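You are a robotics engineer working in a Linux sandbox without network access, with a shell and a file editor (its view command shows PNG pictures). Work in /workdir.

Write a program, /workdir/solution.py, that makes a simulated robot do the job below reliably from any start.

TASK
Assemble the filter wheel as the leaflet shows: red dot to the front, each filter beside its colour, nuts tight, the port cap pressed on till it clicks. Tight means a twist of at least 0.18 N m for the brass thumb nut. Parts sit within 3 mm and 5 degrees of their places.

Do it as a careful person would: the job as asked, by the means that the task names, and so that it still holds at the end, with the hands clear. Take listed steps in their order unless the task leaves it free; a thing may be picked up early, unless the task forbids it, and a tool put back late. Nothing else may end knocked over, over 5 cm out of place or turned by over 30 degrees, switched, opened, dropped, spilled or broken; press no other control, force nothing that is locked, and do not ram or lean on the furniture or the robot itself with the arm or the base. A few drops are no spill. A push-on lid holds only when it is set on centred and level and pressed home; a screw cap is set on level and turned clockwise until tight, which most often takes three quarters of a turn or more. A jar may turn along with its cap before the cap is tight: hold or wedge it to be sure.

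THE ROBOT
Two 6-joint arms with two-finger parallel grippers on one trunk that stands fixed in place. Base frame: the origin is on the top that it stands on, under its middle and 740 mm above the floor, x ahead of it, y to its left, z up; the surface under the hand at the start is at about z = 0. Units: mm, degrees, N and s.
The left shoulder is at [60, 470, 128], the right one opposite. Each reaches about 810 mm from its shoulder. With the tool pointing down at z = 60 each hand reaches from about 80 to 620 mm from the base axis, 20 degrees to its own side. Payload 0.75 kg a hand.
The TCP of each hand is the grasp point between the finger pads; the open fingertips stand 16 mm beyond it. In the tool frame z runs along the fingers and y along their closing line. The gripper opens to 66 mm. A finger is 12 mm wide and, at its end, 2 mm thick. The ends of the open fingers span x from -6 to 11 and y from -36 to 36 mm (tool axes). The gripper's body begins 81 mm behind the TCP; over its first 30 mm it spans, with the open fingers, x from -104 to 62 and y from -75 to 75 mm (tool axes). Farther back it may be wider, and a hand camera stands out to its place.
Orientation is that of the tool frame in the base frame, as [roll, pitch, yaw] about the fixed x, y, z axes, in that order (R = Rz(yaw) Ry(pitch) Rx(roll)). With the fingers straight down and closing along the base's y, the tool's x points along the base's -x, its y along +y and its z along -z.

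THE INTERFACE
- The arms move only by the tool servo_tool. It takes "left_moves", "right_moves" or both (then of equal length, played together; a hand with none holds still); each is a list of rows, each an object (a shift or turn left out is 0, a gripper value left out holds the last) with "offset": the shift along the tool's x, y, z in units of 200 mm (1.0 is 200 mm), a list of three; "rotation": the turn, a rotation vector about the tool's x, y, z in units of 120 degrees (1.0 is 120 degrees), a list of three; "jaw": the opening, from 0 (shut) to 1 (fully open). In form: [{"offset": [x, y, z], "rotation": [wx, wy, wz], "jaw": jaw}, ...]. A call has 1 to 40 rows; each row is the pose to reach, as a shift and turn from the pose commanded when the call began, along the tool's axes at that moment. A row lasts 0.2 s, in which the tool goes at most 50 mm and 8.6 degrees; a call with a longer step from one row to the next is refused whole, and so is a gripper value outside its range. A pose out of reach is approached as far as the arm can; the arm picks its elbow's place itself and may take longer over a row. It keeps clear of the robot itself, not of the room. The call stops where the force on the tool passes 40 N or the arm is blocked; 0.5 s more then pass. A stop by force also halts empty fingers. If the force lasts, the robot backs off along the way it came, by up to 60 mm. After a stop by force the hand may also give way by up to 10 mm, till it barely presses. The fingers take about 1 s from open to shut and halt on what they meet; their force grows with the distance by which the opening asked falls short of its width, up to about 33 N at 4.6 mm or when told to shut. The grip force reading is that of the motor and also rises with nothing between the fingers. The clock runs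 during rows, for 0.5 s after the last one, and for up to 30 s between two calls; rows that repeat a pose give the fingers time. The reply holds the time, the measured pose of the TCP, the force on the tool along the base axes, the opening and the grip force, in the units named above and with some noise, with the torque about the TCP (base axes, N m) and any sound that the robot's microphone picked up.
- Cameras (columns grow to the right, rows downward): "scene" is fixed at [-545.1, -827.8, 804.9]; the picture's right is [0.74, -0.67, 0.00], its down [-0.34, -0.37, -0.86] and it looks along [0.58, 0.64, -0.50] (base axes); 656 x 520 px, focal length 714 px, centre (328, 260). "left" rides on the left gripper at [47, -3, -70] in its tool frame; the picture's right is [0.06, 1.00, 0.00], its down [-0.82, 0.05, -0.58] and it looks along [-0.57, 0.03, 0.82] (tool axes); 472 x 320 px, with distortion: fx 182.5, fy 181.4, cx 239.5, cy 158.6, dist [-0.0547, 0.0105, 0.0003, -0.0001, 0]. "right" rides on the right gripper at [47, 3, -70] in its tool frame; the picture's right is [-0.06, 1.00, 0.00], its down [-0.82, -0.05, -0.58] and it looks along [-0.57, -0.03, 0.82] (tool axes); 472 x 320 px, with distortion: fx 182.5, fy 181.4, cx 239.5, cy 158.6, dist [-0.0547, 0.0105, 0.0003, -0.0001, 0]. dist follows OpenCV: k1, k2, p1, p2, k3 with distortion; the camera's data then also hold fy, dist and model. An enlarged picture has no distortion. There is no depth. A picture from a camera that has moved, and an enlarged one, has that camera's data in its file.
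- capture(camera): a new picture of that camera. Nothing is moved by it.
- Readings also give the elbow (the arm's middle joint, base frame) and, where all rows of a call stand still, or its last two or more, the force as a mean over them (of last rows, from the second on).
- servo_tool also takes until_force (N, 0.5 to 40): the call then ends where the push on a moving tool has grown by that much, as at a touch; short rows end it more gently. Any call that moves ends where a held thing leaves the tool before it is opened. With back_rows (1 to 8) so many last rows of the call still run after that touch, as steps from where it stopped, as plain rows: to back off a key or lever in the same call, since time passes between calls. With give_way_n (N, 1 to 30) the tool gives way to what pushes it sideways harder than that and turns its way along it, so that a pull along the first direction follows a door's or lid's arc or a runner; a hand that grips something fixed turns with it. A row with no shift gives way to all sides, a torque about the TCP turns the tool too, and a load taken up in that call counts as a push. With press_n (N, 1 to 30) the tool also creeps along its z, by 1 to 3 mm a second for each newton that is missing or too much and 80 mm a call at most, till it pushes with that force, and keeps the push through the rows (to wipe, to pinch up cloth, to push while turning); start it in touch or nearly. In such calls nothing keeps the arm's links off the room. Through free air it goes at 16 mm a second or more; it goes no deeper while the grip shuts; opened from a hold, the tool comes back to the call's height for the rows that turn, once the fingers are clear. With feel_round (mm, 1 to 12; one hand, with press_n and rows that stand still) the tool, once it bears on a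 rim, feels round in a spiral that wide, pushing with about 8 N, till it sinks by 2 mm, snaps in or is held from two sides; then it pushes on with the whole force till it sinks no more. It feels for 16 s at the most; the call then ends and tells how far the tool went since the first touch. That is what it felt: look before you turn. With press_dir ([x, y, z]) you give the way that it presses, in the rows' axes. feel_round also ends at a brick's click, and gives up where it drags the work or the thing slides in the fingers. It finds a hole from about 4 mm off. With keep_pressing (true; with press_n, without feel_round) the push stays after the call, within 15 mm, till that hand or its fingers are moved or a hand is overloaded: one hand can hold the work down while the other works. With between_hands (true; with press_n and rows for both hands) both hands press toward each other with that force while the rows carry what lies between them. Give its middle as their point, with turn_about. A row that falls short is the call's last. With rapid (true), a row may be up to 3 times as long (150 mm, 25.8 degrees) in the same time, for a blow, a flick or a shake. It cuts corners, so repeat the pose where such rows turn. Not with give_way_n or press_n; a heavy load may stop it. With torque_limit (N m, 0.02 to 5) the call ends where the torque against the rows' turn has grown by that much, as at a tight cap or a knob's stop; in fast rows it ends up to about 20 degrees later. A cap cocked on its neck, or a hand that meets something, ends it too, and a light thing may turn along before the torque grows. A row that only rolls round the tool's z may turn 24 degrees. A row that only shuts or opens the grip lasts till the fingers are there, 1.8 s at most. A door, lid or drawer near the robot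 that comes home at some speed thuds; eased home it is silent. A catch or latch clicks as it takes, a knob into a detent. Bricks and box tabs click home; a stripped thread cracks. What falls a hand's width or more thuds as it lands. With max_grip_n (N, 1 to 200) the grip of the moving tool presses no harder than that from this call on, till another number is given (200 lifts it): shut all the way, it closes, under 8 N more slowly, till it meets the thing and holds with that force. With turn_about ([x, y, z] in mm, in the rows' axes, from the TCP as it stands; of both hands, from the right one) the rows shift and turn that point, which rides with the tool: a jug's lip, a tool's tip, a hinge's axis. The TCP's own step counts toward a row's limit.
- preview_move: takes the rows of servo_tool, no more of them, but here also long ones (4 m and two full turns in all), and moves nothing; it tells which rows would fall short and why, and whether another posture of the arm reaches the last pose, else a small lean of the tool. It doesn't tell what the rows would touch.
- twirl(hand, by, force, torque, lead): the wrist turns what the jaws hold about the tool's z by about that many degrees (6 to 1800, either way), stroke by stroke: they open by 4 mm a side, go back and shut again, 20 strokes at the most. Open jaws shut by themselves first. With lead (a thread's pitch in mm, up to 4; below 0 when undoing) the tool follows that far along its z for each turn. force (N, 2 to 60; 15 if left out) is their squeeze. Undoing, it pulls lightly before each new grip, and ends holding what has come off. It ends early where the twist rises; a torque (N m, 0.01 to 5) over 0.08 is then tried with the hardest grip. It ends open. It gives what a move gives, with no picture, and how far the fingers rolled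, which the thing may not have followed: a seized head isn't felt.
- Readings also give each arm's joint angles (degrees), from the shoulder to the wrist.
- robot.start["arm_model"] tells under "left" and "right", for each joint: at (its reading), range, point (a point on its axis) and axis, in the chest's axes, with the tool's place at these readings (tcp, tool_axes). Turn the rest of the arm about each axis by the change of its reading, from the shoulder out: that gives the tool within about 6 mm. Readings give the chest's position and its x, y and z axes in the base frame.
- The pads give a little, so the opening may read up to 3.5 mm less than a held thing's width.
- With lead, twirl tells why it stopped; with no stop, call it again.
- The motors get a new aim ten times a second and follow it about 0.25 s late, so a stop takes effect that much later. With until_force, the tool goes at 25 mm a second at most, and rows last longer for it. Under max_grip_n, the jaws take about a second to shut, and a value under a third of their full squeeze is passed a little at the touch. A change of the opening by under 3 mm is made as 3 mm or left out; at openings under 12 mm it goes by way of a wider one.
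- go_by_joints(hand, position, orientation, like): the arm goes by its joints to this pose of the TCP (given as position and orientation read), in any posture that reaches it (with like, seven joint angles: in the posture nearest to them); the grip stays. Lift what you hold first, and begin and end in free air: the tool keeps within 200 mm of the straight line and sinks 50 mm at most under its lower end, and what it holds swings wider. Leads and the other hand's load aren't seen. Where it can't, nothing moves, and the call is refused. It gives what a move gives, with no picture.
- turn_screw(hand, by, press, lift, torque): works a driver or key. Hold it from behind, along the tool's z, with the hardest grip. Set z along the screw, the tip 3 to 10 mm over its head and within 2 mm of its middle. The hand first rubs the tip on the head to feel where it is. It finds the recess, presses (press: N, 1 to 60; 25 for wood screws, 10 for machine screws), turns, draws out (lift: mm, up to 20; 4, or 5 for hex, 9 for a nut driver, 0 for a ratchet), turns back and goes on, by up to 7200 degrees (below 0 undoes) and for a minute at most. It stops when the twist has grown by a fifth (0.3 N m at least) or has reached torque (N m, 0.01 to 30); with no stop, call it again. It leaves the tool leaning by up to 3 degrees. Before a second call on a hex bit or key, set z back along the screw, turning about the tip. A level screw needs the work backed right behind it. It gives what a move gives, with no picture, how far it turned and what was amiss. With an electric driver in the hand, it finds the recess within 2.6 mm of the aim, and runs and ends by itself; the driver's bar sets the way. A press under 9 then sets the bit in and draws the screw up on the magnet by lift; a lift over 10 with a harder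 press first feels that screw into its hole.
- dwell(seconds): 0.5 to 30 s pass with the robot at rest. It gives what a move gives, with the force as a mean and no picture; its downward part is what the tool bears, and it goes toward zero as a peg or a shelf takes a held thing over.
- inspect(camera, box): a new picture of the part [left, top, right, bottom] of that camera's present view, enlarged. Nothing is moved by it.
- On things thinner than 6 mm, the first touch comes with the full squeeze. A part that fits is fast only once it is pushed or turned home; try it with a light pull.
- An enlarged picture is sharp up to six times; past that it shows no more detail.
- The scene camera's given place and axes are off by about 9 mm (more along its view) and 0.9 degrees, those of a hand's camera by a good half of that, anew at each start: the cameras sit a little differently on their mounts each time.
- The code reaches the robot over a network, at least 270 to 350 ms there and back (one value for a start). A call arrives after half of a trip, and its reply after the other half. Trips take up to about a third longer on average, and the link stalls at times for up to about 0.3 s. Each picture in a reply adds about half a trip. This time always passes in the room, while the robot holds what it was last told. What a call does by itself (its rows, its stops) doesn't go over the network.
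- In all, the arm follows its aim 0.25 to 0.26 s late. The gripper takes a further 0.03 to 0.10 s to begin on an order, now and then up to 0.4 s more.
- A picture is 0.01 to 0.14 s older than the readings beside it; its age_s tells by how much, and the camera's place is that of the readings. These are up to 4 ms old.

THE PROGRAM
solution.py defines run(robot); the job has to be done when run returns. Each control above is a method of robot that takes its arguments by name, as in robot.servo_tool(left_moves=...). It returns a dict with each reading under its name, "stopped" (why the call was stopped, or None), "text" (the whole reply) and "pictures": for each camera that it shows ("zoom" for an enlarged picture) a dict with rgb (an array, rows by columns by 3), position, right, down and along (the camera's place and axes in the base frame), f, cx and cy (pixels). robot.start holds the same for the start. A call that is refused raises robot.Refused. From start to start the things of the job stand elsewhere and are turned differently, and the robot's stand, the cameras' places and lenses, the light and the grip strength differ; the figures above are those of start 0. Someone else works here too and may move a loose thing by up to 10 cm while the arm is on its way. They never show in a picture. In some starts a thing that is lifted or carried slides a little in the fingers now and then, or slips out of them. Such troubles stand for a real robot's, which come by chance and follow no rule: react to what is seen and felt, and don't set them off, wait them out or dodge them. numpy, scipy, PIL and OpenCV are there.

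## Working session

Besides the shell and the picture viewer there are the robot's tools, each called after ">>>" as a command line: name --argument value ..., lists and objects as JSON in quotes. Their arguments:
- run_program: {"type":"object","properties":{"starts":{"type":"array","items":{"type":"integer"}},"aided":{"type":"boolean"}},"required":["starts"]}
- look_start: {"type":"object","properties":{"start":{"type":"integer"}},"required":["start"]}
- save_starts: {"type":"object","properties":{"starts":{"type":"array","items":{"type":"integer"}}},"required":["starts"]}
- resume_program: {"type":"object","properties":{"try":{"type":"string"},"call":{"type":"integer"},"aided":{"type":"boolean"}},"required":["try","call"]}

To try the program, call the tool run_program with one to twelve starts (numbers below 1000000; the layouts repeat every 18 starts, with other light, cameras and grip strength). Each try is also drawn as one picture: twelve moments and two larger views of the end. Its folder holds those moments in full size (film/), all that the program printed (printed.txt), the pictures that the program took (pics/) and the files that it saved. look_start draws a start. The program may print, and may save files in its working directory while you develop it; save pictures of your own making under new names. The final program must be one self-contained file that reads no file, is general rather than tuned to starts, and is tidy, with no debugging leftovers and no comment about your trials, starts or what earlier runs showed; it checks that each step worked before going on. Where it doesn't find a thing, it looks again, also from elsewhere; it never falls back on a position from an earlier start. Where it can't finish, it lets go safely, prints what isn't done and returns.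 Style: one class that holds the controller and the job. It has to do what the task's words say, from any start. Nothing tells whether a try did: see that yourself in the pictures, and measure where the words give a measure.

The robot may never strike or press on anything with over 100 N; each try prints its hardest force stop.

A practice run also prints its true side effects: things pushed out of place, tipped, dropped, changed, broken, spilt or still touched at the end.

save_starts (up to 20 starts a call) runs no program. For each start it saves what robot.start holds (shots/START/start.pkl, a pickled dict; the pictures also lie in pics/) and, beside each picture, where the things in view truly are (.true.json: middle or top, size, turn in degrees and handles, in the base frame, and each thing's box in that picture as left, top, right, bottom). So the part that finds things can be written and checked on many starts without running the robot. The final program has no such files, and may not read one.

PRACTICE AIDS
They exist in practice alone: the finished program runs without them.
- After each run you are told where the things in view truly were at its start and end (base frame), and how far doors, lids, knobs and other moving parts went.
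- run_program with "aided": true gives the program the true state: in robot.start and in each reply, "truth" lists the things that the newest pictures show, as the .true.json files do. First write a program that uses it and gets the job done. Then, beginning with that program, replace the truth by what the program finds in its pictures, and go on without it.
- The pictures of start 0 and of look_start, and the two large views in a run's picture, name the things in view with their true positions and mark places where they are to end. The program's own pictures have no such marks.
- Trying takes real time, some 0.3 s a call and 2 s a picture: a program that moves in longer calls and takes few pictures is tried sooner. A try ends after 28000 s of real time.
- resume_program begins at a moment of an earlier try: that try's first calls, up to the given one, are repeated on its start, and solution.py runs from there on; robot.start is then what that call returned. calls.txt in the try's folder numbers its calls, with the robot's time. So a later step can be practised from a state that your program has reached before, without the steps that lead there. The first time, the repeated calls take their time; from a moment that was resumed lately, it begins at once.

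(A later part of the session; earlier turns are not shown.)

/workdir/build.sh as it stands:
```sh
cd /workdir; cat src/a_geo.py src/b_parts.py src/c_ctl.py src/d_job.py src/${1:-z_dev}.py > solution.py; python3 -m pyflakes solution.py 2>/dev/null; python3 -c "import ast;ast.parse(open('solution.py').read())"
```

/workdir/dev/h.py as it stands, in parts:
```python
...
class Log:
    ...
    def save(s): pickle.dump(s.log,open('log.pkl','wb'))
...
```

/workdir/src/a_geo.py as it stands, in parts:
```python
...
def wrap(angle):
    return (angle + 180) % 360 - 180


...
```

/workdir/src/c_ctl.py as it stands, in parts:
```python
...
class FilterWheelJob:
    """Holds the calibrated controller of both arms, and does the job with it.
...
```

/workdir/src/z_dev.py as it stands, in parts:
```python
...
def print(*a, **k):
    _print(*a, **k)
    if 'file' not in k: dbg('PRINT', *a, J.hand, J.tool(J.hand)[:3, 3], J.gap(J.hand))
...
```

```bash
cd /workdir && cat src/c_ctl.py
```

```text
# ---------------------------------------------------------------- the robot

HANDS = ("left", "right")
SIDE = {"left": 1, "right": -1}
DRIVEN = [0, 1, 3, 4, 5, 6]        # those of the seven joints read that move
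WRIST_TO_TCP = 200.0
ARM_REACH = 597.0                  # shoulder to wrist, with the elbow still a little bent
ROLL_LIMIT = 155.0
FULL_GAP = 66.0
ROBOT_SOLIDS = [(0, 0, 0, 70, 47), (-10, 0, 0, 400, 32),
                *[(60, y, 0, top, r) for y in (-470, 470) for top, r in ((20, 100), (170, 60))]]
# A joint's aim differs from its reading by LAG, and by the friction's PLAY along its last way.
LAG = np.array([0.0, -0.5, -0.42, 0.0, -0.08, 0.0])
PLAY = np.array([0.11, 0.6, 0.38, 0.1, 0.15, 0.1])
SHAKE = np.array([0.6, 0.0, -1.08, 0.66, 0.78, 1.08])       # a swing that frees it from friction

TRAVEL = 125.0                     # the TCP's height between places
HOVER = 9.0                        # how far above its entry a part is lined up
YIELD = 0.6                        # how far the arm gives outward as a part meets its seat
OPENING, RELEASE = 8.0, 3.5        # the room beside each finger, in taking and in letting go
SEATING_LEAN = 16.0                # the most that the tool leans as it sets a part on its seat
DETOUR = 30.0                      # the cost of having to set a part down on the way
BINDING, BLOCKED = 9.0, 12.0       # the pushes (N) that tell that a part, or the hand, is held up
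STROKE = 300.0                     # the hand's turn (degrees) as it runs a nut down
TIGHT, AMPLE = 0.19, 0.3           # the twist (N m) that a nut has to meet, and the one aimed at
# The places (x, y, yaw) from which the left hand looks over the table; the right one mirrors them.
SURVEYS = [((90, 270, 0), (170, 170, -130), (230, 130, 0), (370, 130, 0), (450, 320, 0),
            (250, 330, 0)),
           ((200, 300, 160), (220, 130, 180), (360, 60, 180), (400, 280, 180), (430, 170, 50),
            (300, 380, 60))]


class FilterWheelJob:
    """Holds the calibrated controller of both arms, and does the job with it.

    A RuntimeError is a trouble after which a step is tried again. A LookupError ends the job.
    """

    def __init__(self, robot):
        self.robot = robot
        self.reading = robot.start
        self.chain, self.shoulder, self.mount, self.aim = {}, {}, {}, {}
        self.faults = {hand: np.zeros(12) for hand in HANDS}     # of six joints and the camera
        chest = np.array(robot.start["chest position"])
        for hand in HANDS:
            model = {key: np.array(robot.start["arm_model"][hand][key])
                     for key in ("at", "point", "axis", "tcp", "tool_axes")}
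            axes = model["axis"][DRIVEN]
            tool = frame(model["tcp"] + chest)
            tool[:3, :3] = Rotation.from_matrix(model["tool_axes"].T).as_matrix()
            self.chain[hand] = (model["at"][DRIVEN], model["point"][DRIVEN] + chest,
                                axes / np.linalg.norm(axes, axis=1)[:, None], tool)
            self.shoulder[hand] = model["point"][1] + chest
            self.mount[hand] = (invert(self.read_pose(hand))
                                @ camera_pose(robot.start["pictures"][hand]))
            self.aim[hand] = self.joints(hand) + LAG
        self.sightings = []            # what the calibration rests on
        self.carriers = {}             # the poses of base, wheel and cover, once they are in place
        self.fitted = []
        self.views = self.clutter = self.spare_cover = None
        self.surveys, self.doubted = 0, []
        self.hand, self.part = HANDS[0], STEPS[0]      # the hand at work, and the part in work
        self.held = None               # the part's pose in that hand, while it is held
        self.left_at = None            # where the part has last left the hand
        self.tried = []                # the grips that have been tried on it
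        self.clicked = False

    # ------------------------------------------------------------ kinematics

    def forward(self, hand, joints):
        """The tool's pose at these joint angles, and how it moves per degree of each."""
        rest, points, axes, tool = self.chain[hand]
        pose, lines = np.eye(4), []
        for angle, point, axis in zip(joints - rest, points, axes):
            lines.append((transform(pose, point), pose[:3, :3] @ axis))
            step = frame(turn=axis * angle)
            step[:3, 3] = point - step[:3, :3] @ point
            pose = pose @ step
        pose = pose @ tool
        points, axes = np.array(lines).swapaxes(0, 1)
        return pose, np.vstack([np.radians(np.cross(axes, pose[:3, 3] - points)).T, axes.T])

    def inverse(self, hand, pose, joints):
        for _ in range(25):
            here, slope = self.forward(hand, joints)
            miss = (difference(here, pose).reshape(2, 3) @ here[:3, :3].T).ravel()
            step = np.linalg.solve(slope, miss)
            joints = joints + step.clip(-12, 12)
            if abs(step).max() < 1e-3:
                break
        return joints

    def wrist_offset(self, hand, pose):
        return transform(pose, (0, 0, -WRIST_TO_TCP)) - self.shoulder[hand]

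    def outward(self, hand, spot):
        return yaw_toward(spot[:2] - self.shoulder[hand][:2])

    def rough_posture(self, hand, pose):
        waist = -SIDE[hand] * yaw_toward(self.wrist_offset(hand, pose))
        return np.array([waist, 15, 80, 0, 85, wrap(waist + SIDE[hand] * yaw_of(pose))])

    def can_reach(self, hand, pose):
        return (110 < np.linalg.norm(self.wrist_offset(hand, pose)) <= ARM_REACH - 4
                and abs(self.rough_posture(hand, pose)[5]) < ROLL_LIMIT)

    def strain(self, hand, pose):
        """A cost for a wrist that is rolled far round, or bent far in the plane of the arm."""
        wrist = self.wrist_offset(hand, pose)[:2]
        bend = pose[:2, 2] @ wrist / np.linalg.norm(wrist)
        return (self.rough_posture(hand, pose)[5] / ROLL_LIMIT) ** 4 + (bend / 0.35) ** 4

    def posture(self, hand, pose):
        """The joint readings at which the tool truly has this pose."""
        if np.linalg.norm(self.wrist_offset(hand, pose)) > ARM_REACH + 2:
            raise RuntimeError(f"the {hand} arm does not reach {pose[:3, 3].round()}")
        return self.inverse(hand, pose, self.rough_posture(hand, pose)) - self.faults[hand][:6]

    def within_reach(self, hand, pose):
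        """The pose, drawn in toward the shoulder at the same height if it lies too far out."""
        wrist = self.wrist_offset(hand, pose)
        most = np.sqrt((ARM_REACH - 0.5) ** 2 - wrist[2] ** 2)
        excess = max(1 - most / np.linalg.norm(wrist[:2]), 0)
        return frame((*-excess * wrist[:2], 0)) @ pose

    def read_pose(self, hand):
        turn = Rotation.from_euler("xyz", self.reading[hand + "_orientation"], degrees=True)
        return frame(self.reading[hand + "_position"], turn.as_rotvec(degrees=True))

    def joints(self, hand, read_pose=None):
        """The joint readings, refined by the finer reading of the pose."""
        rough = np.array(self.reading[hand + "_joint angles"])[DRIVEN]
        return self.inverse(hand, self.read_pose(hand) if read_pose is None else read_pose, rough)

    def tool(self, hand, joints=None):
        """Where the tool truly is (or would be at these joint readings)."""
        joints = self.joints(hand) if joints is None else joints
        return self.forward(hand, joints + self.faults[hand][:6])[0]

    def above(self, hand, pose):
        return self.tool(hand)[2, 3] - pose[2, 3]

    def dip(self, hand, joints):
        """The turn of the shoulder that lowers the tool by a millimetre."""
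        return np.eye(6)[1] / -self.forward(hand, joints)[1][2, 1]

    def true_mount(self, hand):
        return self.mount[hand] @ frame(self.faults[hand][6:9], self.faults[hand][9:])

    def gap(self, hand):
        return self.reading[hand + "_finger_gap"]

    def push(self, hand):
        return self.reading[hand + "_ft_force"][2]

    # ------------------------------------------------------------ motion

    def rows(self, hand, aims):
        """The rows that give the motors these aims."""
        origin = self.forward(hand, self.aim[hand])[0]
        steps = [difference(origin, self.forward(hand, aim)[0]) for aim in aims]
        return [{"offset": (step[:3] / 200).tolist(), "rotation": (step[3:] / 120).tolist()}
                for step in steps]

    def allows(self, hand, pose):
        """Whether the robot will let the hand come down to the pose."""
        over = self.posture(hand, self.within_reach(hand, raised(pose, TRAVEL - 25)))
        aims = [*np.linspace(self.aim[hand], over, 6)[1:], self.posture(hand, pose) + LAG]
        reply = self.robot.preview_move(**{hand + "_moves": self.rows(hand, aims)})
        return "every row is in reach" in reply["text"]

    def learn_aim(self, hand, lead=0, share=1.0):
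        """Correct what is believed of the motors' aim by where the joints have come to rest."""
        surprise = self.joints(hand) + LAG + lead - self.aim[hand]
        self.aim[hand] = self.aim[hand] + surprise - (1 - share) * surprise.clip(-0.6, 0.6)

    def command(self, hand, rows, aim, **options):
        """Run rows that end at this aim. With options, the call is meant to end by itself."""
        self.reading = self.robot.servo_tool(**{hand + "_moves": rows}, **options)
        self.aim[hand] = aim
        self.clicked |= any(sound in self.reading["text"] for sound in ("snap", "click"))
        if self.reading["stopped"] or "press_n" in options:
            self.learn_aim(hand)
        if self.held is not None and not self.holding():
            raise RuntimeError("it has slipped out of the fingers")
        if self.reading["stopped"] and not options:
            raise RuntimeError(self.reading["stopped"])

    def servo(self, hand, aims, gap=None, **options):
        """Give the motors these aims, one to a row."""
        first = difference(*(self.forward(hand, aim)[0] for aim in (self.aim[hand], aims[0])))
        count = int(max(np.linalg.norm(first[:3]) / 45, np.linalg.norm(first[3:]) / 8)) + 1
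        aims = [*np.linspace(self.aim[hand], aims[0], count + 1)[1:], *aims[1:]]
        while aims:
            batch, aims = aims[:24], aims[24:]
            rows = self.rows(hand, batch)
            if gap is not None:
                rows[0]["jaw"] = float(np.clip(gap / FULL_GAP, 0, 1))
            self.command(hand, rows, batch[-1], **options)

    def set_gap(self, hand, gap):
        self.servo(hand, [self.aim[hand]], gap)

    def relax(self, hand):
        """Aim at where the arm is, so that it neither pushes nor creeps on."""
        self.servo(hand, [self.joints(hand) + LAG])

    def roll(self, hand, angle, step, **options):
        """Turn the hand clockwise about its own axis. Gives the twist that it then meets."""
        angles = np.linspace(0, angle, int(abs(angle) / step) + 2)[1:]
        rows = [{"rotation": [0, 0, float(turned) / 120]} for turned in angles]
        self.command(hand, rows, self.aim[hand] - SIDE[hand] * angle * np.eye(6)[5], **options)
        return self.reading[hand + "_ft_torque"][2]

    def sides(self, hand, count):
        """Count the looks from two or three sides, turning the hand where it is between them."""
        angle = SIDE[hand] * np.copysign(70, self.joints(hand)[5])
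        for index in range(count):
            if index:
                self.roll(hand, angle, 20)
            yield index

    def follow(self, hand, path, gap=None, free=True):
        """Run through these joint readings, leading each joint by its play."""
        aims, last, way = [], self.joints(hand), np.zeros(6)
        for joints in path:
            moving = abs(joints - last) > 0.012
            way = np.where(moving, np.sign(joints - last), way)
            last = np.where(moving, joints, last)
            aims.append(joints + LAG + way * PLAY)
        self.servo(hand, aims + aims[-1:], gap)
        if free:
            self.learn_aim(hand, way * PLAY, 0.35)

    def move(self, hand, pose, stride=28.0, **options):
        """Go along a straight line, by stride mm a row, as near to the pose as the arm reaches."""
        pose = self.within_reach(hand, pose)
        start, end = self.joints(hand), self.posture(hand, pose)
        origin = self.tool(hand, start)[:3, 3]
        swing = [self.tool(hand, joints) for joints in np.linspace(start, end, 9)]
        turn = 8 * max(np.linalg.norm(difference(*pair)[3:]) for pair in zip(swing, swing[1:]))
        count = int(max(np.linalg.norm(pose[:3, 3] - origin) / stride, turn / 6)) + 1
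        path = []
        for share in np.arange(1, count) / count:
            joints = start + share * (end - start) + self.faults[hand][:6]
            between = self.forward(hand, joints)[0]
            between[:3, 3] = origin + share * (pose[:3, 3] - origin)
            between = self.within_reach(hand, between)
            path.append(self.inverse(hand, between, joints) - self.faults[hand][:6])
        self.follow(hand, path + [end], **options)

    def rise(self, hand):
        """Go straight up to the travel height, at first slowly."""
        pose = self.tool(hand)
        if pose[2, 3] < TRAVEL - 30:
            self.move(hand, raised(pose, 20), 8)
        if pose[2, 3] < TRAVEL - 5:
            self.move(hand, raised(pose, TRAVEL - pose[2, 3]))

    def make_room(self, hand):
        """Get the other arm out of this one's way."""
        for other in HANDS:
            if other != hand and SIDE[other] * self.tool(other)[1, 3] < 400:
                self.park(other)

    def travel(self, hand, pose, **options):
        """Go to the pose by way of the travel height."""
        self.make_room(hand)
        self.hand = hand
        self.rise(hand)
        self.move(hand, raised(pose, max(TRAVEL - pose[2, 3], 0)), **options)
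        if pose[2, 3] < TRAVEL:
            self.move(hand, pose, 20)

    def park(self, hand):
        self.rise(hand)
        self.move(hand, downward((260, SIDE[hand] * 430, 220), 0))

    def arrive(self, hand, pose, slack=(1.5, 2.5, 1.6)):
        """Come down onto the pose, and anew if the joints stick too far from it."""
        for _ in range(4):
            self.move(hand, raised(pose, 12), 15)
            self.move(hand, pose, 5)
            for _ in range(2):
                if slack[2] < self.above(hand, pose) < 9 and self.push(hand) < BLOCKED:
                    nudge = self.above(hand, pose) * self.dip(hand, self.joints(hand))
                    self.servo(hand, [self.aim[hand] + nudge] * 2)
            miss = abs(difference(pose, self.tool(hand))[:3])
            if (miss < slack).all() or self.push(hand) > BLOCKED and self.above(hand, pose) > 4:
                break
        if max(*miss[:2], self.above(hand, pose)) > 4:
            raise RuntimeError(f"the {hand} hand does not get down to {pose[:3, 3].round()}")

    def line_up(self, hand, pose, slack, turn_slack):
        """From just above, line the tool up so that the shoulder alone can lower it to the pose.

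        The joints stick and slip by a millimetre or so, and land more exactly from a dying swing.
        The wrist makes up for what the arm has missed.
        """
        goal = self.posture(hand, pose)
        hover = goal - HOVER * self.dip(hand, goal)
        slope = self.forward(hand, goal)[1]
        slope = slope - np.outer(slope[:, 1], slope[2] / slope[2, 1])
        level = [0, 1, 5]
        for attempt in range(8):
            if attempt == 0 or self.above(hand, pose) < 3.5:
                self.follow(hand, np.linspace(self.joints(hand), hover, 5)[1:])
            joints = self.joints(hand)
            step = (goal - joints) * (1, 0, 1, 1, 1, 1)
            miss = slope @ step
            excess = np.hypot(*miss[:2]) / slack, *abs(miss[3:5]), abs(miss[5]) / turn_slack
            if max(excess) < 1 + attempt / 10:
                break
            step[:3] *= abs(step[:3]) * np.linalg.norm(slope[:2, :3], axis=0) > 1.5
            step[3:] = np.linalg.solve(slope[level, 3:], (miss - slope[:, :3] @ step[:3])[level])
            step[3:] *= abs(step[3:]) > (slack / 6, slack / 6, turn_slack / 2)
            swings = np.outer([(1 - row / 12) * (-1) ** (row // 2) for row in range(13)], SHAKE)
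            self.servo(hand, joints + step + LAG + swings * (step != 0))
            believed = self.aim[hand]
            self.learn_aim(hand, share=0.5)
            self.aim[hand] = np.where(step != 0, self.aim[hand], believed)

    # ------------------------------------------------------------ seeing

    def look(self, hand, around=None):
        """A view by the hand's camera; enlarged so as just to hold the points around, if given."""
        window = None if around is None else self.window(hand, around)
        reply = (self.robot.capture(camera=hand) if window is None
                 else self.robot.inspect(camera=hand, box=window))
        view = dict(next(iter(reply["pictures"].values())), hand=hand)
        view["pixels"] = view["rgb"].astype(np.float32)
        view["joints"] = self.joints(hand, camera_pose(view) @ invert(self.mount[hand]))
        view["pose"] = self.camera_at(hand, view["joints"])
        blind = np.zeros(view["rgb"].shape[:2], np.uint8)
        for corners in finger_corners(self.gap(hand)):
            paint(view, blind, transform(invert(self.true_mount(hand)), corners))
        margin = int(5 + view["f"] / 100)
        view["blind"] = cv2.dilate(blind, np.ones((margin, margin))) > 0
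        return view

    def camera_at(self, hand, joints=None):
        return self.tool(hand, joints) @ self.true_mount(hand)

    def window(self, hand, points):
        """The part of the camera's view that holds the points, or None if that is most of it."""
        picture = self.robot.start["pictures"][hand]
        size = np.array(picture["rgb"].shape[1::-1])
        pixels = project(picture, transform(invert(self.camera_at(hand)), points)).clip(0, size)
        share = max(((np.ptp(pixels, axis=0) + 10) / size).max(), 1 / 6)
        if share > 0.8:
            return None
        corner = (pixels.min(0) + pixels.max(0) - share * size) / 2
        corner = corner.clip(0, size * (1 - share))
        return [int(value) for value in (*corner, *corner + share * size)]

    # ------------------------------------------------------------ calibration

    def sight_fingers(self, hand):
        """Measure where the camera sits on the hand, by the open fingers in its picture."""
        mount, edges = self.true_mount(hand), finger_edges(self.gap(hand))
        view = self.look(hand)
        view.update(pose=mount, blind=np.zeros_like(view["blind"]))
        shifts = grid(span(12, 1.5), span(12, 1.5), span(24, 2)) @ mount[:3, :3].T
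        tool = sweep(view, lambda eye: edges, np.eye(4), shifts)
        tool, match, information = fit(view, lambda eye: edges, tool, (5, 5, 5, 1, 1, 1))
        if match > 0.8:
            self.sightings.append((hand, None, invert(mount) @ tool, weights(information)))
            self.faults[hand][6:] = difference(self.mount[hand], invert(tool) @ mount)
        return match > 0.8

    def sight_base(self, hand, doubt):
        """Measure the base from where the hand is, when it is known to within doubt mm."""
        view, spread = self.look(hand), (8, 8, 8, 3, 3, 3)
        base = sweep(view, base_edges, self.carriers["base"],
                     grid(span(doubt, 3), span(doubt, 3), [0]), grid([0], [0], span(doubt / 4, 3)))
        base = fit(view, base_edges, base, spread, (7, 5, 3, 2))[0]
        view = self.look(hand, box(base, 79, 40))
        base, match, information = fit(view, base_edges, base, spread, (3, 2, 2))
        if match > 0.65:
            seen = invert(view["pose"]) @ base
            self.sightings.append((hand, view["joints"], seen, weights(information)))
        return match > 0.65

    def adjust(self):
        """Find the joint offsets, camera mounts and base pose that explain all sightings."""
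        usual = np.tile([3, 1, 1, 3, 3, 3, 4, 4, 7, 0.5, 0.5, 0.5], 2)
        base = self.carriers["base"]
        start = np.r_[(*self.faults.values(), base[:2, 3], yaw_of(base))]

        def misses(values):
            self.faults = dict(zip(HANDS, values[:24].reshape(2, 12).copy()))
            self.carriers["base"] = pose = yawed(values[26], (*values[24:26], TABLE_TO_BASE))
            rows = [weight @ (difference(np.eye(4), self.true_mount(hand) @ seen) if joints is None
                              else difference(pose, self.camera_at(hand, joints) @ seen))
                    for hand, joints, seen, weight in self.sightings]
            return np.concatenate([*rows, values[:24] / usual, (values[24:] - start[24:]) / 50])

        misses(least_squares(misses, start, loss="soft_l1", ftol=1e-4).x)

    def calibrate(self, hand):
        """Look at the base from all round, from near and from far. True if it was made out."""
        home = self.outward(hand, self.carriers["base"][:3, 3])
        count = 0
        for turn, back, height, lean in ((0, 20, 190, 0), (70, 40, 130, 0), (140, 20, 140, 0),
                                         (0, 50, 130, 0), (-70, 40, 130, 0), (-140, 20, 140, 0),
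                                         (-20, 140, 125, 0), (0, 220, 170, 10)):
            over = yawed(home + turn, (*self.carriers["base"][:2, 3], height))
            self.travel(hand, downward(transform(over, (-back, 0, 0)), home + turn, lean))
            if self.sight_base(hand, (60, 30, 15)[min(count, 2)]):
                count += 1
                self.adjust()
        return count >= 4
```

```bash
cd /workdir && awk '{printf "%s%s ", ($4=="servo_tool"?".":$1), ($4=="servo_tool"?"":substr($4,1,1))}' runs/037_start348/calls.txt | sed 's/\. /./g' | fold -w 200; cat > solution.py <<'E'
def run(robot):
    for cam in ("right", "left"):
        r = robot.capture(camera=cam)
        print(cam, robot.start.get(cam + "_position"))
        for t in r.get("truth", []):
            n = t.get("name", "")
            if "cell" in n or "pocket" in n or "bush" in n:
                print({k: v for k, v in t.items() if k not in ("box", "size", "handles")})
E
sed -n 1,75p src/b_parts.py
```

```text
.2c .4c .6c .8c .10c .12c .14c .16c ..19c .21c .23c .25c .27c .29c .31c 32i .34c 35i .37c 38i ..41c 42i .44c 45i .47c 48i .50c 51i .53c 54i ..57c 58i .60c 61i .63c 64i ..67c 68i .70c 71i .73c 74i .76c
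 77i .79c 80i 81p ..84c 85c ...89p ..92c 93i 94p ............107i 108i .....114i .....120i 121i ...................141i 142p ....147c 148i 149p ............162c 163i ............176i 177p ...181i 182i
 183c 184p ...188c 189i 190p ........199i 200i ........209i 210p ...214c 215i 216p ............229i 230i ............243i 244p ...248c 249i 250p ............263i 264i ..........275i 276p ...280c 281i 
282p ............295i 296i ........305i 306p ...310c 311i 312p ............325i 326c .............340i 341p ...345c 346i 347p .............361i 362i ..........373i 374p ....379c 380i 381p ............
..396i 397i ..........408i 409p ...413c 414i 415p ............428i 429i ...........441i 442p ...446i 447i 448c ..........459p ....464i 465i 466c ..469p ..472c 473c 474p ...........486c 487i ..........
.499c 500p ..503c 504i 505p .......513i 514i ........523i ........................................................................................612i 613p ...617c 618i 619p ......626i ..........637p 
..640c 641i 642p ...............658i 659i ........668i ..........................................................727i ..730p ..733c 734i 735p ......742i ..........753p ..756c 757i 758p ............771
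i 772i .........782i ............................................................843i ..846p ..849c 850i 851p ...........863i 864i .........874i ........883i .....

# ---------------------------------------------------------------- the parts
# A part is found as a ring (hole, radius) of its colour. It reaches extent mm from its origin,
# and is pinched at grip, where it is width wide. It belongs at seat on its carrier, which it first
# meets entry mm higher; rest mm above its seat it stops, till it is screwed or pressed home.

Part = namedtuple("Part", "name edges colour hole radius extent width height grip "
                          "carrier seat entry rest", defaults=[0.0])

CELL_COLOURS = {"red": hued(0, 10), "orange": hued(22, 10), "yellow": hued(51, 8),
                "green": hued(130, 22), "teal": hued(183, 14), "blue": hued(227, 15),
                "purple": hued(267, 20), "grey": greyish}
BRASS = hued(39, 9)
COVER_SEAT, NUT_SEAT, CAP_SEAT = 35.7, 39.6, 6.8
BUSH = Part("bush", bush_edges, whitish, 6.5, 11.5, 11, 22, BUSH_HEIGHT, (0, 0, 6.7),
            "base", (0, 0, 0), SHAFT_TOP)
WHEEL = Part("wheel", wheel_edges, blackish, 0, 58, 59, 25.8, 22, (0, 0, 15.5),
             "base", (0, 0, BUSH_HEIGHT), SHAFT_TOP - BUSH_HEIGHT)
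CELLS = [Part(f"{name} cell", cell_edges, colour, 0, 11 if name == "grey" else 12.7, 13, 25.4, 15,
              (0, 0, 12.2), "wheel", (*42 * way, POCKET_FLOOR), WHEEL_TOP - POCKET_FLOOR)
         for (name, colour), way in zip(CELL_COLOURS.items(), POCKET_WAYS)]
COVER = Part("cover", cover_edges, blackish, 0, 15, 108, 30, 24, (KNOB_X, 0, 17),
             "base", (0, 0, COVER_SEAT), STUD_TOP - COVER_SEAT)
NUTS = [Part(f"{name} nut", nut_edges, BRASS, 0, 12.8, 13, 25.8, 14, (0, 0, 8),
             "base", (*post, NUT_SEAT), STUD_TOP - NUT_SEAT, 6.2)
        for name, post in zip(("left", "right", "back"), POSTS)]
CAP = Part("port cap", cap_edges, CELL_COLOURS["red"], 0, 16.8, 17, 33.6, 12, (0, 0, 7.5),
           "cover", (PORT_X, 0, CAP_SEAT), PORT_TOP - CAP_SEAT, 2.0)
STEPS = [BUSH, WHEEL, *CELLS, COVER, *NUTS, CAP]
KEYED = (WHEEL, COVER)             # these have to be turned the right way
REVERSIBLE = (BUSH, *CELLS)        # these are alike either way up
MOST_LEAN = 40.0                   # at which the hand still clears the table


def lowest(part, pose):
    """The height of the lowest point of a round part."""
    rims = np.vstack([ring(0, 0, z, part.extent)[:, :3] for z in (0, part.height)])
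    return transform(pose, rims)[:, 2].min()


def alike(part, pose, other):
    """Whether the part lies much the same in both poses."""
    ends = (0, 0, 0), (0, 0, part.height)
    return any(np.linalg.norm(transform(pose, ends[::way]) - transform(other, ends)) < 9
               for way in ((1, -1) if part in REVERSIBLE else (1,)))


def solids_of(part):
    plain = [(0, 0, 0, part.height, part.extent)]
    return WHEEL_SOLIDS if part is WHEEL else COVER_SOLIDS if part is COVER else plain


def grips(part, lying):
    """The poses in which the tool may pinch the part, across its axis, as it lies."""
    tilt = tilt_of(lying)
    spot = transform(lying, part.grip if tilt < 35 else (0, 0, part.height / 2))
    if lies_flat(lying):
        ways = product(range(0, 360, 15), (0, 7, 14, -14) if tilt < 90 else (-MOST_LEAN, MOST_LEAN))
    else:
        ways = product(yaw_toward(lying[:3, 2]) + np.array([0, 180]), span(MOST_LEAN, 5))
    poses = [pinch(spot, yaw, lean) for yaw, lean in ways]
    return [raised(pose, max(lowest(part, lying) + 2.7 - fingertips(pose), 0)) for pose in poses]


def stances(part):
    """The ways in which the part may lie about the place where its colour is seen.

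    Gives those in which it lies flat, and those in which it lies on its side or leans on something.
    """
    if part in KEYED:
        middles = (KNOB_X, PORT_X) if part is COVER else (0,)
        return [[frame((-x, 0, height)) for x in middles] for height in (0, 12)]
    groups = ((0,), (90, 25, 50)) if part in REVERSIBLE else ((0, 180), (90, 25, 50, 130, 155))
    groups = [[frame(turn=(0, tilt, 0)) @ frame((0, 0, -part.height / 2)) for tilt in tilts]
```

>>> resume_program --try "037_start348" --call 243 --aided true

```text
start 348: the program ran to its end; ended at 429 s after 2 calls; force stops 0; side effects: none; picture: runs/038_start348/film.png
truly, at the start (base frame, mm): thrust bush middle [318.0, -403.0, 5.0], turned 160.0 degrees; pocket wheel middle [290.0, -253.0, 11.0], turned -165.0 degrees; red filter cell middle [446.0, -291.0, 8.0], turned -171.0 degrees; orange filter cell middle [87.0, -238.0, 8.0], turned -10.0 degrees; yellow filter cell middle [400.0, -288.0, 8.0], turned -179.0 degrees; green filter cell middle [271.0, -395.0, 8.0], turned 148.0 degrees; teal filter cell middle [87.0, -161.0, 8.0], turned 173.0 degrees; blue filter cell middle [442.0, -104.0, 8.0], turned 37.0 degrees; purple filter cell middle [432.0, -28.0, 8.0], turned 21.0 degrees; grey filter cell middle [171.0, -137.0, 8.0], turned -96.0 degrees; clear wheel cover middle [167.0, 178.0, 13.0], turned -105.0 degrees; brass thumb nut middle [415.0, 72.0, 7.0], turned 13.0 degrees; brass thumb nut middle [363.0, 154.0, 7.0], turned -117.0 degrees; brass thumb nut middle [349.0, 269.0, 7.0], turned -104.0 degrees; port cap middle [447.0, 173.0, 6.0], turned -63.0 degrees; beam splitter head middle [310.0, 405.0, 21.0], turned -90.0 degrees
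truly, at the end (base frame, mm): pocket wheel middle [305.0, -25.0, 47.0], turned -89.0 degrees; red filter cell middle [263.0, -26.0, 46.0], turned -140.0 degrees; orange filter cell middle [276.0, -55.0, 46.0], turned -98.0 degrees; yellow filter cell middle [400.0, -288.0, 8.0], turned -179.0 degrees; green filter cell middle [271.0, -395.0, 8.0], turned 148.0 degrees; teal filter cell middle [87.0, -161.0, 8.0], turned 173.0 degrees; blue filter cell middle [442.0, -104.0, 8.0], turned 37.0 degrees; purple filter cell middle [432.0, -28.0, 8.0], turned 21.0 degrees; grey filter cell middle [171.0, -137.0, 8.0], turned -96.0 degrees; clear wheel cover middle [167.0, 178.0, 13.0], turned -105.0 degrees; brass thumb nut middle [415.0, 72.0, 7.0], turned 13.0 degrees; brass thumb nut middle [363.0, 154.0, 7.0], turned -117.0 degrees; brass thumb nut middle [349.0, 269.0, 7.0], turned -104.0 degrees; port cap middle [447.0, 173.0, 6.0], turned -63.0 degrees; diode laser head middle [224.0, 405.0, 21.0], turned -90.0 degrees; beam splitter head middle [310.0, 405.0, 21.0], turned -90.0 degrees
right [276.3, -62.4, 109.9]
{'name': 'thrust bush', 'centre': [305.0, -25.0, 31.0], 'yaw': -87.0, 'tilt': 0, 'foot_top_z': [26.0, 36.0]}
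{'name': 'pocket wheel', 'centre': [305.0, -25.0, 47.0], 'yaw': -89.0, 'tilt': 0, 'foot_top_z': [36.0, 58.0]}
{'name': 'red filter cell', 'centre': [263.0, -26.0, 46.0], 'yaw': -140.0, 'tilt': 0, 'foot_top_z': [38.0, 53.0]}
{'name': 'orange filter cell', 'centre': [276.0, -55.0, 46.0], 'yaw': -98.0, 'tilt': 0, 'foot_top_z': [38.0, 53.0]}
{'name': 'yellow filter cell', 'centre': [400.0, -288.0, 8.0], 'yaw': -179.0, 'tilt': 0, 'foot_top_z': [0.0, 15.0]}
{'name': 'green filter cell', 'centre': [271.0, -395.0, 8.0], 'yaw': 148.0, 'tilt': 0, 'foot_top_z': [0.0, 15.0]}
{'name': 'teal filter cell', 'centre': [87.0, -161.0, 8.0], 'yaw': 173.0, 'tilt': 0, 'foot_top_z': [0.0, 15.0]}
{'name': 'blue filter cell', 'centre': [442.0, -104.0, 8.0], 'yaw': 37.0, 'tilt': 0, 'foot_top_z': [0.0, 15.0]}
{'name': 'purple filter cell', 'centre': [432.0, -28.0, 8.0], 'yaw': 21.0, 'tilt': 0, 'foot_top_z': [0.0, 15.0]}
{'name': 'grey filter cell', 'centre': [171.0, -137.0, 8.0], 'yaw': -96.0, 'tilt': 0, 'foot_top_z': [0.0, 15.0]}
left [252.3, 432.1, 221.5]
{'name': 'thrust bush', 'centre': [305.0, -25.0, 31.0], 'yaw': -87.0, 'tilt': 0, 'foot_top_z': [26.0, 36.0]}
{'name': 'pocket wheel', 'centre': [305.0, -25.0, 47.0], 'yaw': -89.0, 'tilt': 0, 'foot_top_z': [36.0, 58.0]}
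{'name': 'red filter cell', 'centre': [263.0, -26.0, 46.0], 'yaw': -140.0, 'tilt': 0, 'foot_top_z': [38.0, 53.0]}
{'name': 'orange filter cell', 'centre': [276.0, -55.0, 46.0], 'yaw': -98.0, 'tilt': 0, 'foot_top_z': [38.0, 53.0]}
{'name': 'yellow filter cell', 'centre': [400.0, -288.0, 8.0], 'yaw': -179.0, 'tilt': 0, 'foot_top_z': [0.0, 15.0]}
{'name': 'green filter cell', 'centre': [271.0, -395.0, 8.0], 'yaw': 148.0, 'tilt': 0, 'foot_top_z': [0.0, 15.0]}
{'name': 'teal filter cell', 'centre': [87.0, -161.0, 8.0], 'yaw': 173.0, 'tilt': 0, 'foot_top_z': [0.0, 15.0]}
{'name': 'blue filter cell', 'centre': [442.0, -104.0, 8.0], 'yaw': 37.0, 'tilt': 0, 'foot_top_z': [0.0, 15.0]}
{'name': 'purple filter cell', 'centre': [432.0, -28.0, 8.0], 'yaw': 21.0, 'tilt': 0, 'foot_top_z': [0.0, 15.0]}
{'name': 'grey filter cell', 'centre': [171.0, -137.0, 8.0], 'yaw': -96.0, 'tilt': 0, 'foot_top_z': [0.0, 15.0]}
```

```bash
cd /workdir && cat > solution.py <<'E'
def run(robot):
    r = robot.capture(camera="right")
    robot.capture(camera="left")
    print(robot.start.get("left_position"), robot.start.get("right_position"))
    print([(t["name"][:4], t["centre"][2], t["yaw"], t["tilt"]) for t in r.get("truth", []) if any(w in t["name"] for w in ("cell", "pocket", "bush", "cover"))])
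E
```

```text
(no output)
```

>>> resume_program --try "037_start348" --call 499 --aided true

```text
start 348: the program ran to its end; ended at 855 s after 2 calls; force stops 0; side effects: none; picture: runs/039_start348/film.png
truly, at the start (base frame, mm): thrust bush middle [318.0, -403.0, 5.0], turned 160.0 degrees; pocket wheel middle [290.0, -253.0, 11.0], turned -165.0 degrees; red filter cell middle [446.0, -291.0, 8.0], turned -171.0 degrees; orange filter cell middle [87.0, -238.0, 8.0], turned -10.0 degrees; yellow filter cell middle [400.0, -288.0, 8.0], turned -179.0 degrees; green filter cell middle [271.0, -395.0, 8.0], turned 148.0 degrees; teal filter cell middle [87.0, -161.0, 8.0], turned 173.0 degrees; blue filter cell middle [442.0, -104.0, 8.0], turned 37.0 degrees; purple filter cell middle [432.0, -28.0, 8.0], turned 21.0 degrees; grey filter cell middle [171.0, -137.0, 8.0], turned -96.0 degrees; clear wheel cover middle [167.0, 178.0, 13.0], turned -105.0 degrees; brass thumb nut middle [415.0, 72.0, 7.0], turned 13.0 degrees; brass thumb nut middle [363.0, 154.0, 7.0], turned -117.0 degrees; brass thumb nut middle [349.0, 269.0, 7.0], turned -104.0 degrees; port cap middle [447.0, 173.0, 6.0], turned -63.0 degrees; beam splitter head middle [310.0, 405.0, 21.0], turned -90.0 degrees
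truly, at the end (base frame, mm): pocket wheel middle [305.0, -25.0, 47.0], turned -89.0 degrees; red filter cell middle [263.0, -26.0, 46.0], turned -140.0 degrees; orange filter cell middle [276.0, -56.0, 46.0], turned -97.0 degrees; yellow filter cell middle [306.0, -67.0, 46.0], turned -108.0 degrees; green filter cell middle [335.0, -54.0, 46.0], turned 112.0 degrees; teal filter cell middle [347.0, -24.0, 46.0], turned 64.0 degrees; blue filter cell middle [334.0, 5.0, 46.0], turned 177.0 degrees; purple filter cell middle [304.0, 17.0, 46.0], turned 79.0 degrees; grey filter cell middle [275.0, 4.0, 46.0], turned -93.0 degrees; clear wheel cover middle [307.0, -24.0, 75.0], turned -90.0 degrees; brass thumb nut middle [415.0, 72.0, 7.0], turned 13.0 degrees; brass thumb nut middle [363.0, 154.0, 7.0], turned -117.0 degrees; brass thumb nut middle [349.0, 269.0, 7.0], turned -104.0 degrees; port cap middle [447.0, 173.0, 6.0], turned -63.0 degrees; filter wheel leaflet middle [599.0, -25.0, 133.0], turned -90.0 degrees; beam splitter head middle [310.0, 325.0, 21.0], turned -90.0 degrees
[315.2, -18.4, 147.9] [247.9, -424.2, 226.0]
[('pock', 47.0, -89.0, 0), ('red ', 46.0, -140.0, 0), ('oran', 46.0, -97.0, 0), ('yell', 46.0, -108.0, 0), ('gree', 46.0, 112.0, 0), ('teal', 46.0, 64.0, 0), ('blue', 46.0, 177.0, 0), ('purp', 46.0, 79.0, 0), ('grey', 46.0, -93.0, 0), ('clea', 75.0, -90.0, 0)]
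```

>>> resume_program --try "037_start348" --call 843 --aided true

```text
start 348: the program ran to its end; ended at 1522 s after 2 calls; force stops 0; side effects: none; picture: runs/040_start348/film.png
truly, at the start (base frame, mm): thrust bush middle [318.0, -403.0, 5.0], turned 160.0 degrees; pocket wheel middle [290.0, -253.0, 11.0], turned -165.0 degrees; red filter cell middle [446.0, -291.0, 8.0], turned -171.0 degrees; orange filter cell middle [87.0, -238.0, 8.0], turned -10.0 degrees; yellow filter cell middle [400.0, -288.0, 8.0], turned -179.0 degrees; green filter cell middle [271.0, -395.0, 8.0], turned 148.0 degrees; teal filter cell middle [87.0, -161.0, 8.0], turned 173.0 degrees; blue filter cell middle [442.0, -104.0, 8.0], turned 37.0 degrees; purple filter cell middle [432.0, -28.0, 8.0], turned 21.0 degrees; grey filter cell middle [171.0, -137.0, 8.0], turned -96.0 degrees; clear wheel cover middle [167.0, 178.0, 13.0], turned -105.0 degrees; brass thumb nut middle [415.0, 72.0, 7.0], turned 13.0 degrees; brass thumb nut middle [363.0, 154.0, 7.0], turned -117.0 degrees; brass thumb nut middle [349.0, 269.0, 7.0], turned -104.0 degrees; port cap middle [447.0, 173.0, 6.0], turned -63.0 degrees; beam splitter head middle [310.0, 405.0, 21.0], turned -90.0 degrees
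truly, at the end (base frame, mm): pocket wheel middle [305.0, -25.0, 47.0], turned -89.0 degrees; red filter cell middle [263.0, -26.0, 46.0], turned -140.0 degrees; orange filter cell middle [276.0, -56.0, 46.0], turned -97.0 degrees; yellow filter cell middle [306.0, -67.0, 46.0], turned -108.0 degrees; green filter cell middle [335.0, -54.0, 46.0], turned 112.0 degrees; teal filter cell middle [347.0, -24.0, 46.0], turned 64.0 degrees; blue filter cell middle [334.0, 5.0, 46.0], turned 177.0 degrees; purple filter cell middle [304.0, 17.0, 46.0], turned 79.0 degrees; grey filter cell middle [275.0, 4.0, 46.0], turned -93.0 degrees; clear wheel cover middle [307.0, -24.0, 75.0], turned -90.0 degrees; brass thumb nut middle [415.0, 72.0, 7.0], turned 13.0 degrees; brass thumb nut middle [243.0, 37.0, 73.0], turned -164.0 degrees; brass thumb nut middle [351.0, 263.0, 7.0], turned -99.0 degrees; port cap middle [447.0, 173.0, 6.0], turned -63.0 degrees; diode laser head middle [224.0, 405.0, 21.0], turned -90.0 degrees; beam splitter head middle [310.0, 405.0, 21.0], turned -90.0 degrees
[205.0, 429.5, 220.5] [248.2, 7.6, 243.5]
[('pock', 47.0, -89.0, 0), ('red ', 46.0, -140.0, 0), ('oran', 46.0, -97.0, 0), ('yell', 46.0, -108.0, 0), ('gree', 46.0, 112.0, 0), ('teal', 46.0, 64.0, 0), ('blue', 46.0, 177.0, 0), ('purp', 46.0, 79.0, 0), ('grey', 46.0, -93.0, 0), ('clea', 75.0, -90.0, 0)]
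```

```bash
cd /workdir && sed -n '499p;523p;612p;727p;843p' runs/037_start348/calls.txt; sed -n '840,888p' runs/037_start348/calls.txt | tr '\n' ';'; echo; ls runs/040_start348 runs/040_start348/*/; wc -l runs/040_start348/calls.txt; head -3 runs/040_start348/calls.txt
```

```text
499 853.9 s capture
523 889.9 s inspect
612 1078.9 s inspect
727 1314.4 s inspect
843 1558.4 s inspect
840 1554.7 s servo_tool;841 1556.5 s servo_tool;842 1558.0 s servo_tool;843 1558.4 s inspect;844 1566.1 s servo_tool;845 1568.1 s servo_tool;846 1568.5 s preview_move;847 1572.2 s servo_tool;848 1573.6 s servo_tool;849 1574.0 s capture;850 1574.8 s inspect;851 1575.5 s preview_move;852 1577.2 s servo_tool;853 1578.8 s servo_tool;854 1581.9 s servo_tool;855 1583.6 s servo_tool;856 1584.8 s servo_tool;857 1586.4 s servo_tool;858 1588.1 s servo_tool;859 1589.5 s servo_tool;860 1591.2 s servo_tool;861 1593.0 s servo_tool;862 1597.2 s servo_tool;863 1597.6 s inspect;864 1598.2 s inspect;865 1599.8 s servo_tool;866 1601.7 s servo_tool;867 1603.5 s servo_tool;868 1605.0 s servo_tool;869 1606.4 s servo_tool;870 1607.5 s servo_tool;871 1608.7 s servo_tool;872 1610.5 s servo_tool;873 1612.0 s servo_tool;874 1612.3 s inspect;875 1614.2 s servo_tool;876 1615.7 s servo_tool;877 1617.4 s servo_tool;878 1619.8 s servo_tool;879 1622.2 s servo_tool;880 1624.7 s servo_tool;881 1626.5 s servo_tool;882 1627.9 s servo_tool;883 1628.3 s inspect;884 1629.5 s servo_tool;885 1630.6 s servo_tool;886 1632.4 s servo_tool;887 1636.9 s servo_tool;888 1638.2 s servo_tool;
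runs/040_start348:
calls.txt
film
film.png
pics
printed.txt
solution.py

runs/040_start348/film/:
00_853s.png
01_899s.png
02_955s.png
03_1011s.png
04_1065s.png
05_1122s.png
06_1182s.png
07_1245s.png
08_1311s.png
09_1381s.png
10_1461s.png
11_1522s.png

runs/040_start348/pics/:
911_zoom.json
911_zoom.png
912_right.json
912_right.png
913_left.json
913_left.png
845 runs/040_start348/calls.txt
1 1.7 s servo_tool
2 2.0 s capture
3 4.5 s servo_tool
```

```bash
cd /workdir && python3 -c "
from PIL import Image
im=Image.open('runs/037_start348/film.png'); print(im.size)
W=im.size[0]/1280
tiles=[]
for (x,y) in ((794,314),(1114,314),(152,514),(472,514),(792,514),(1112,514)):
    tiles.append(im.crop((int((x-26)*W),int((y-22)*W),int((x+26)*W),int((y+22)*W))).resize((416,352),Image.BICUBIC))
out=Image.new('RGB',(1248,704))
for i,t in enumerate(tiles): out.paste(t,((i%3)*416,(i//3)*352))
out.save('/tmp/f348.png')
"
```

```text
(1280, 1000)
```

View /tmp/f348.png

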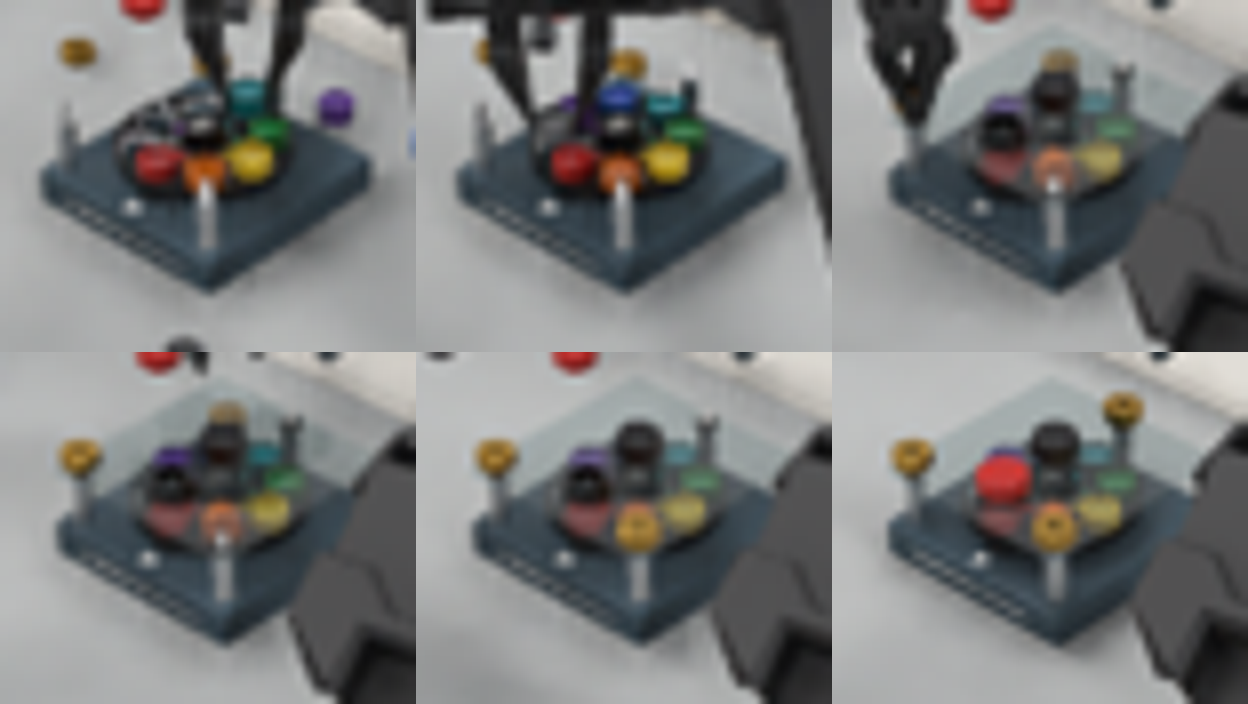

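```bash
cd /workdir && cat dev/rec.py; df -h /workdir | tail -1; du -sh runs; cat > src/z_mon.py <<'E'


class Mon:
    def __init__(s, robot):
        s.r, s.n, s.last = robot, 0, {}
        s.start, s.Refused = robot.start, robot.Refused
        s.log = open('mon.txt', 'w')
    def __getattr__(s, name):
        def call(**k):
            s.n += 1
            out = getattr(s.r, name)(**k)
            moved = []
            for t in out.pop('truth', []):
                if any(w in t['name'] for w in ('filter cell', 'pocket wheel', 'thrust bush', 'wheel cover')) and 'centre' in t:
                    now = np.r_[t['centre'], t['yaw'], t['tilt']]
                    old = s.last.setdefault(t['name'], now)
                    key = {'thr': 'bush', 'poc': 'wheel', 'cle': 'cover'}.get(t['name'][:3], t['name'].replace(' filter', ''))
                    if (abs(wrap(now - old)) > (1.5, 1.5, 0.5, 2.5, 0.5)).any():
                        s.last[t['name']] = now
                        if key in [p.name for p in J.fitted]:
                            moved.append(f"{key} {old.tolist()}->{now.tolist()}")
            if moved:
                import sys
                fr, st = sys._getframe(1), []
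                while fr and fr.f_code.co_name != 'persist':
                    st.append(fr.f_code.co_name); fr = fr.f_back
                print(s.n, out.get('clock'), J.part.name, st[:6], out.get(J.hand + '_position'), out.get(J.hand + '_ft_force'), '\n    ' + '\n    '.join(moved), file=s.log, flush=True)
            return out
        return call


def run(robot):
    global J
    J = FilterWheelJob(Mon(robot))
    J.run()
E
sh build.sh z_mon
```

```text
import pickle,time
class Rec:
    """wraps the robot, appends every call to log.pkl"""
    def __init__(s,robot):
        s._r=robot; s.start=robot.start; s.Refused=robot.Refused; s.f=open('log.pkl','wb'); s.n=0; s.put(('start',{},robot.start))
    def put(s,x): pickle.dump(x,s.f); s.f.flush()
    def __getattr__(s,n):
        f=getattr(s._r,n)
        def g(**k):
            r=f(**k); s.n+=1; s.put((n,k,r)); return r
        return g
def load(run):
    f=open(run+'/log.pkl','rb')
    while True:
        try: yield pickle.load(f)
        except EOFError: return
/dev/vda        252G  4.4G   77G   6% /
2.7G	runs
```

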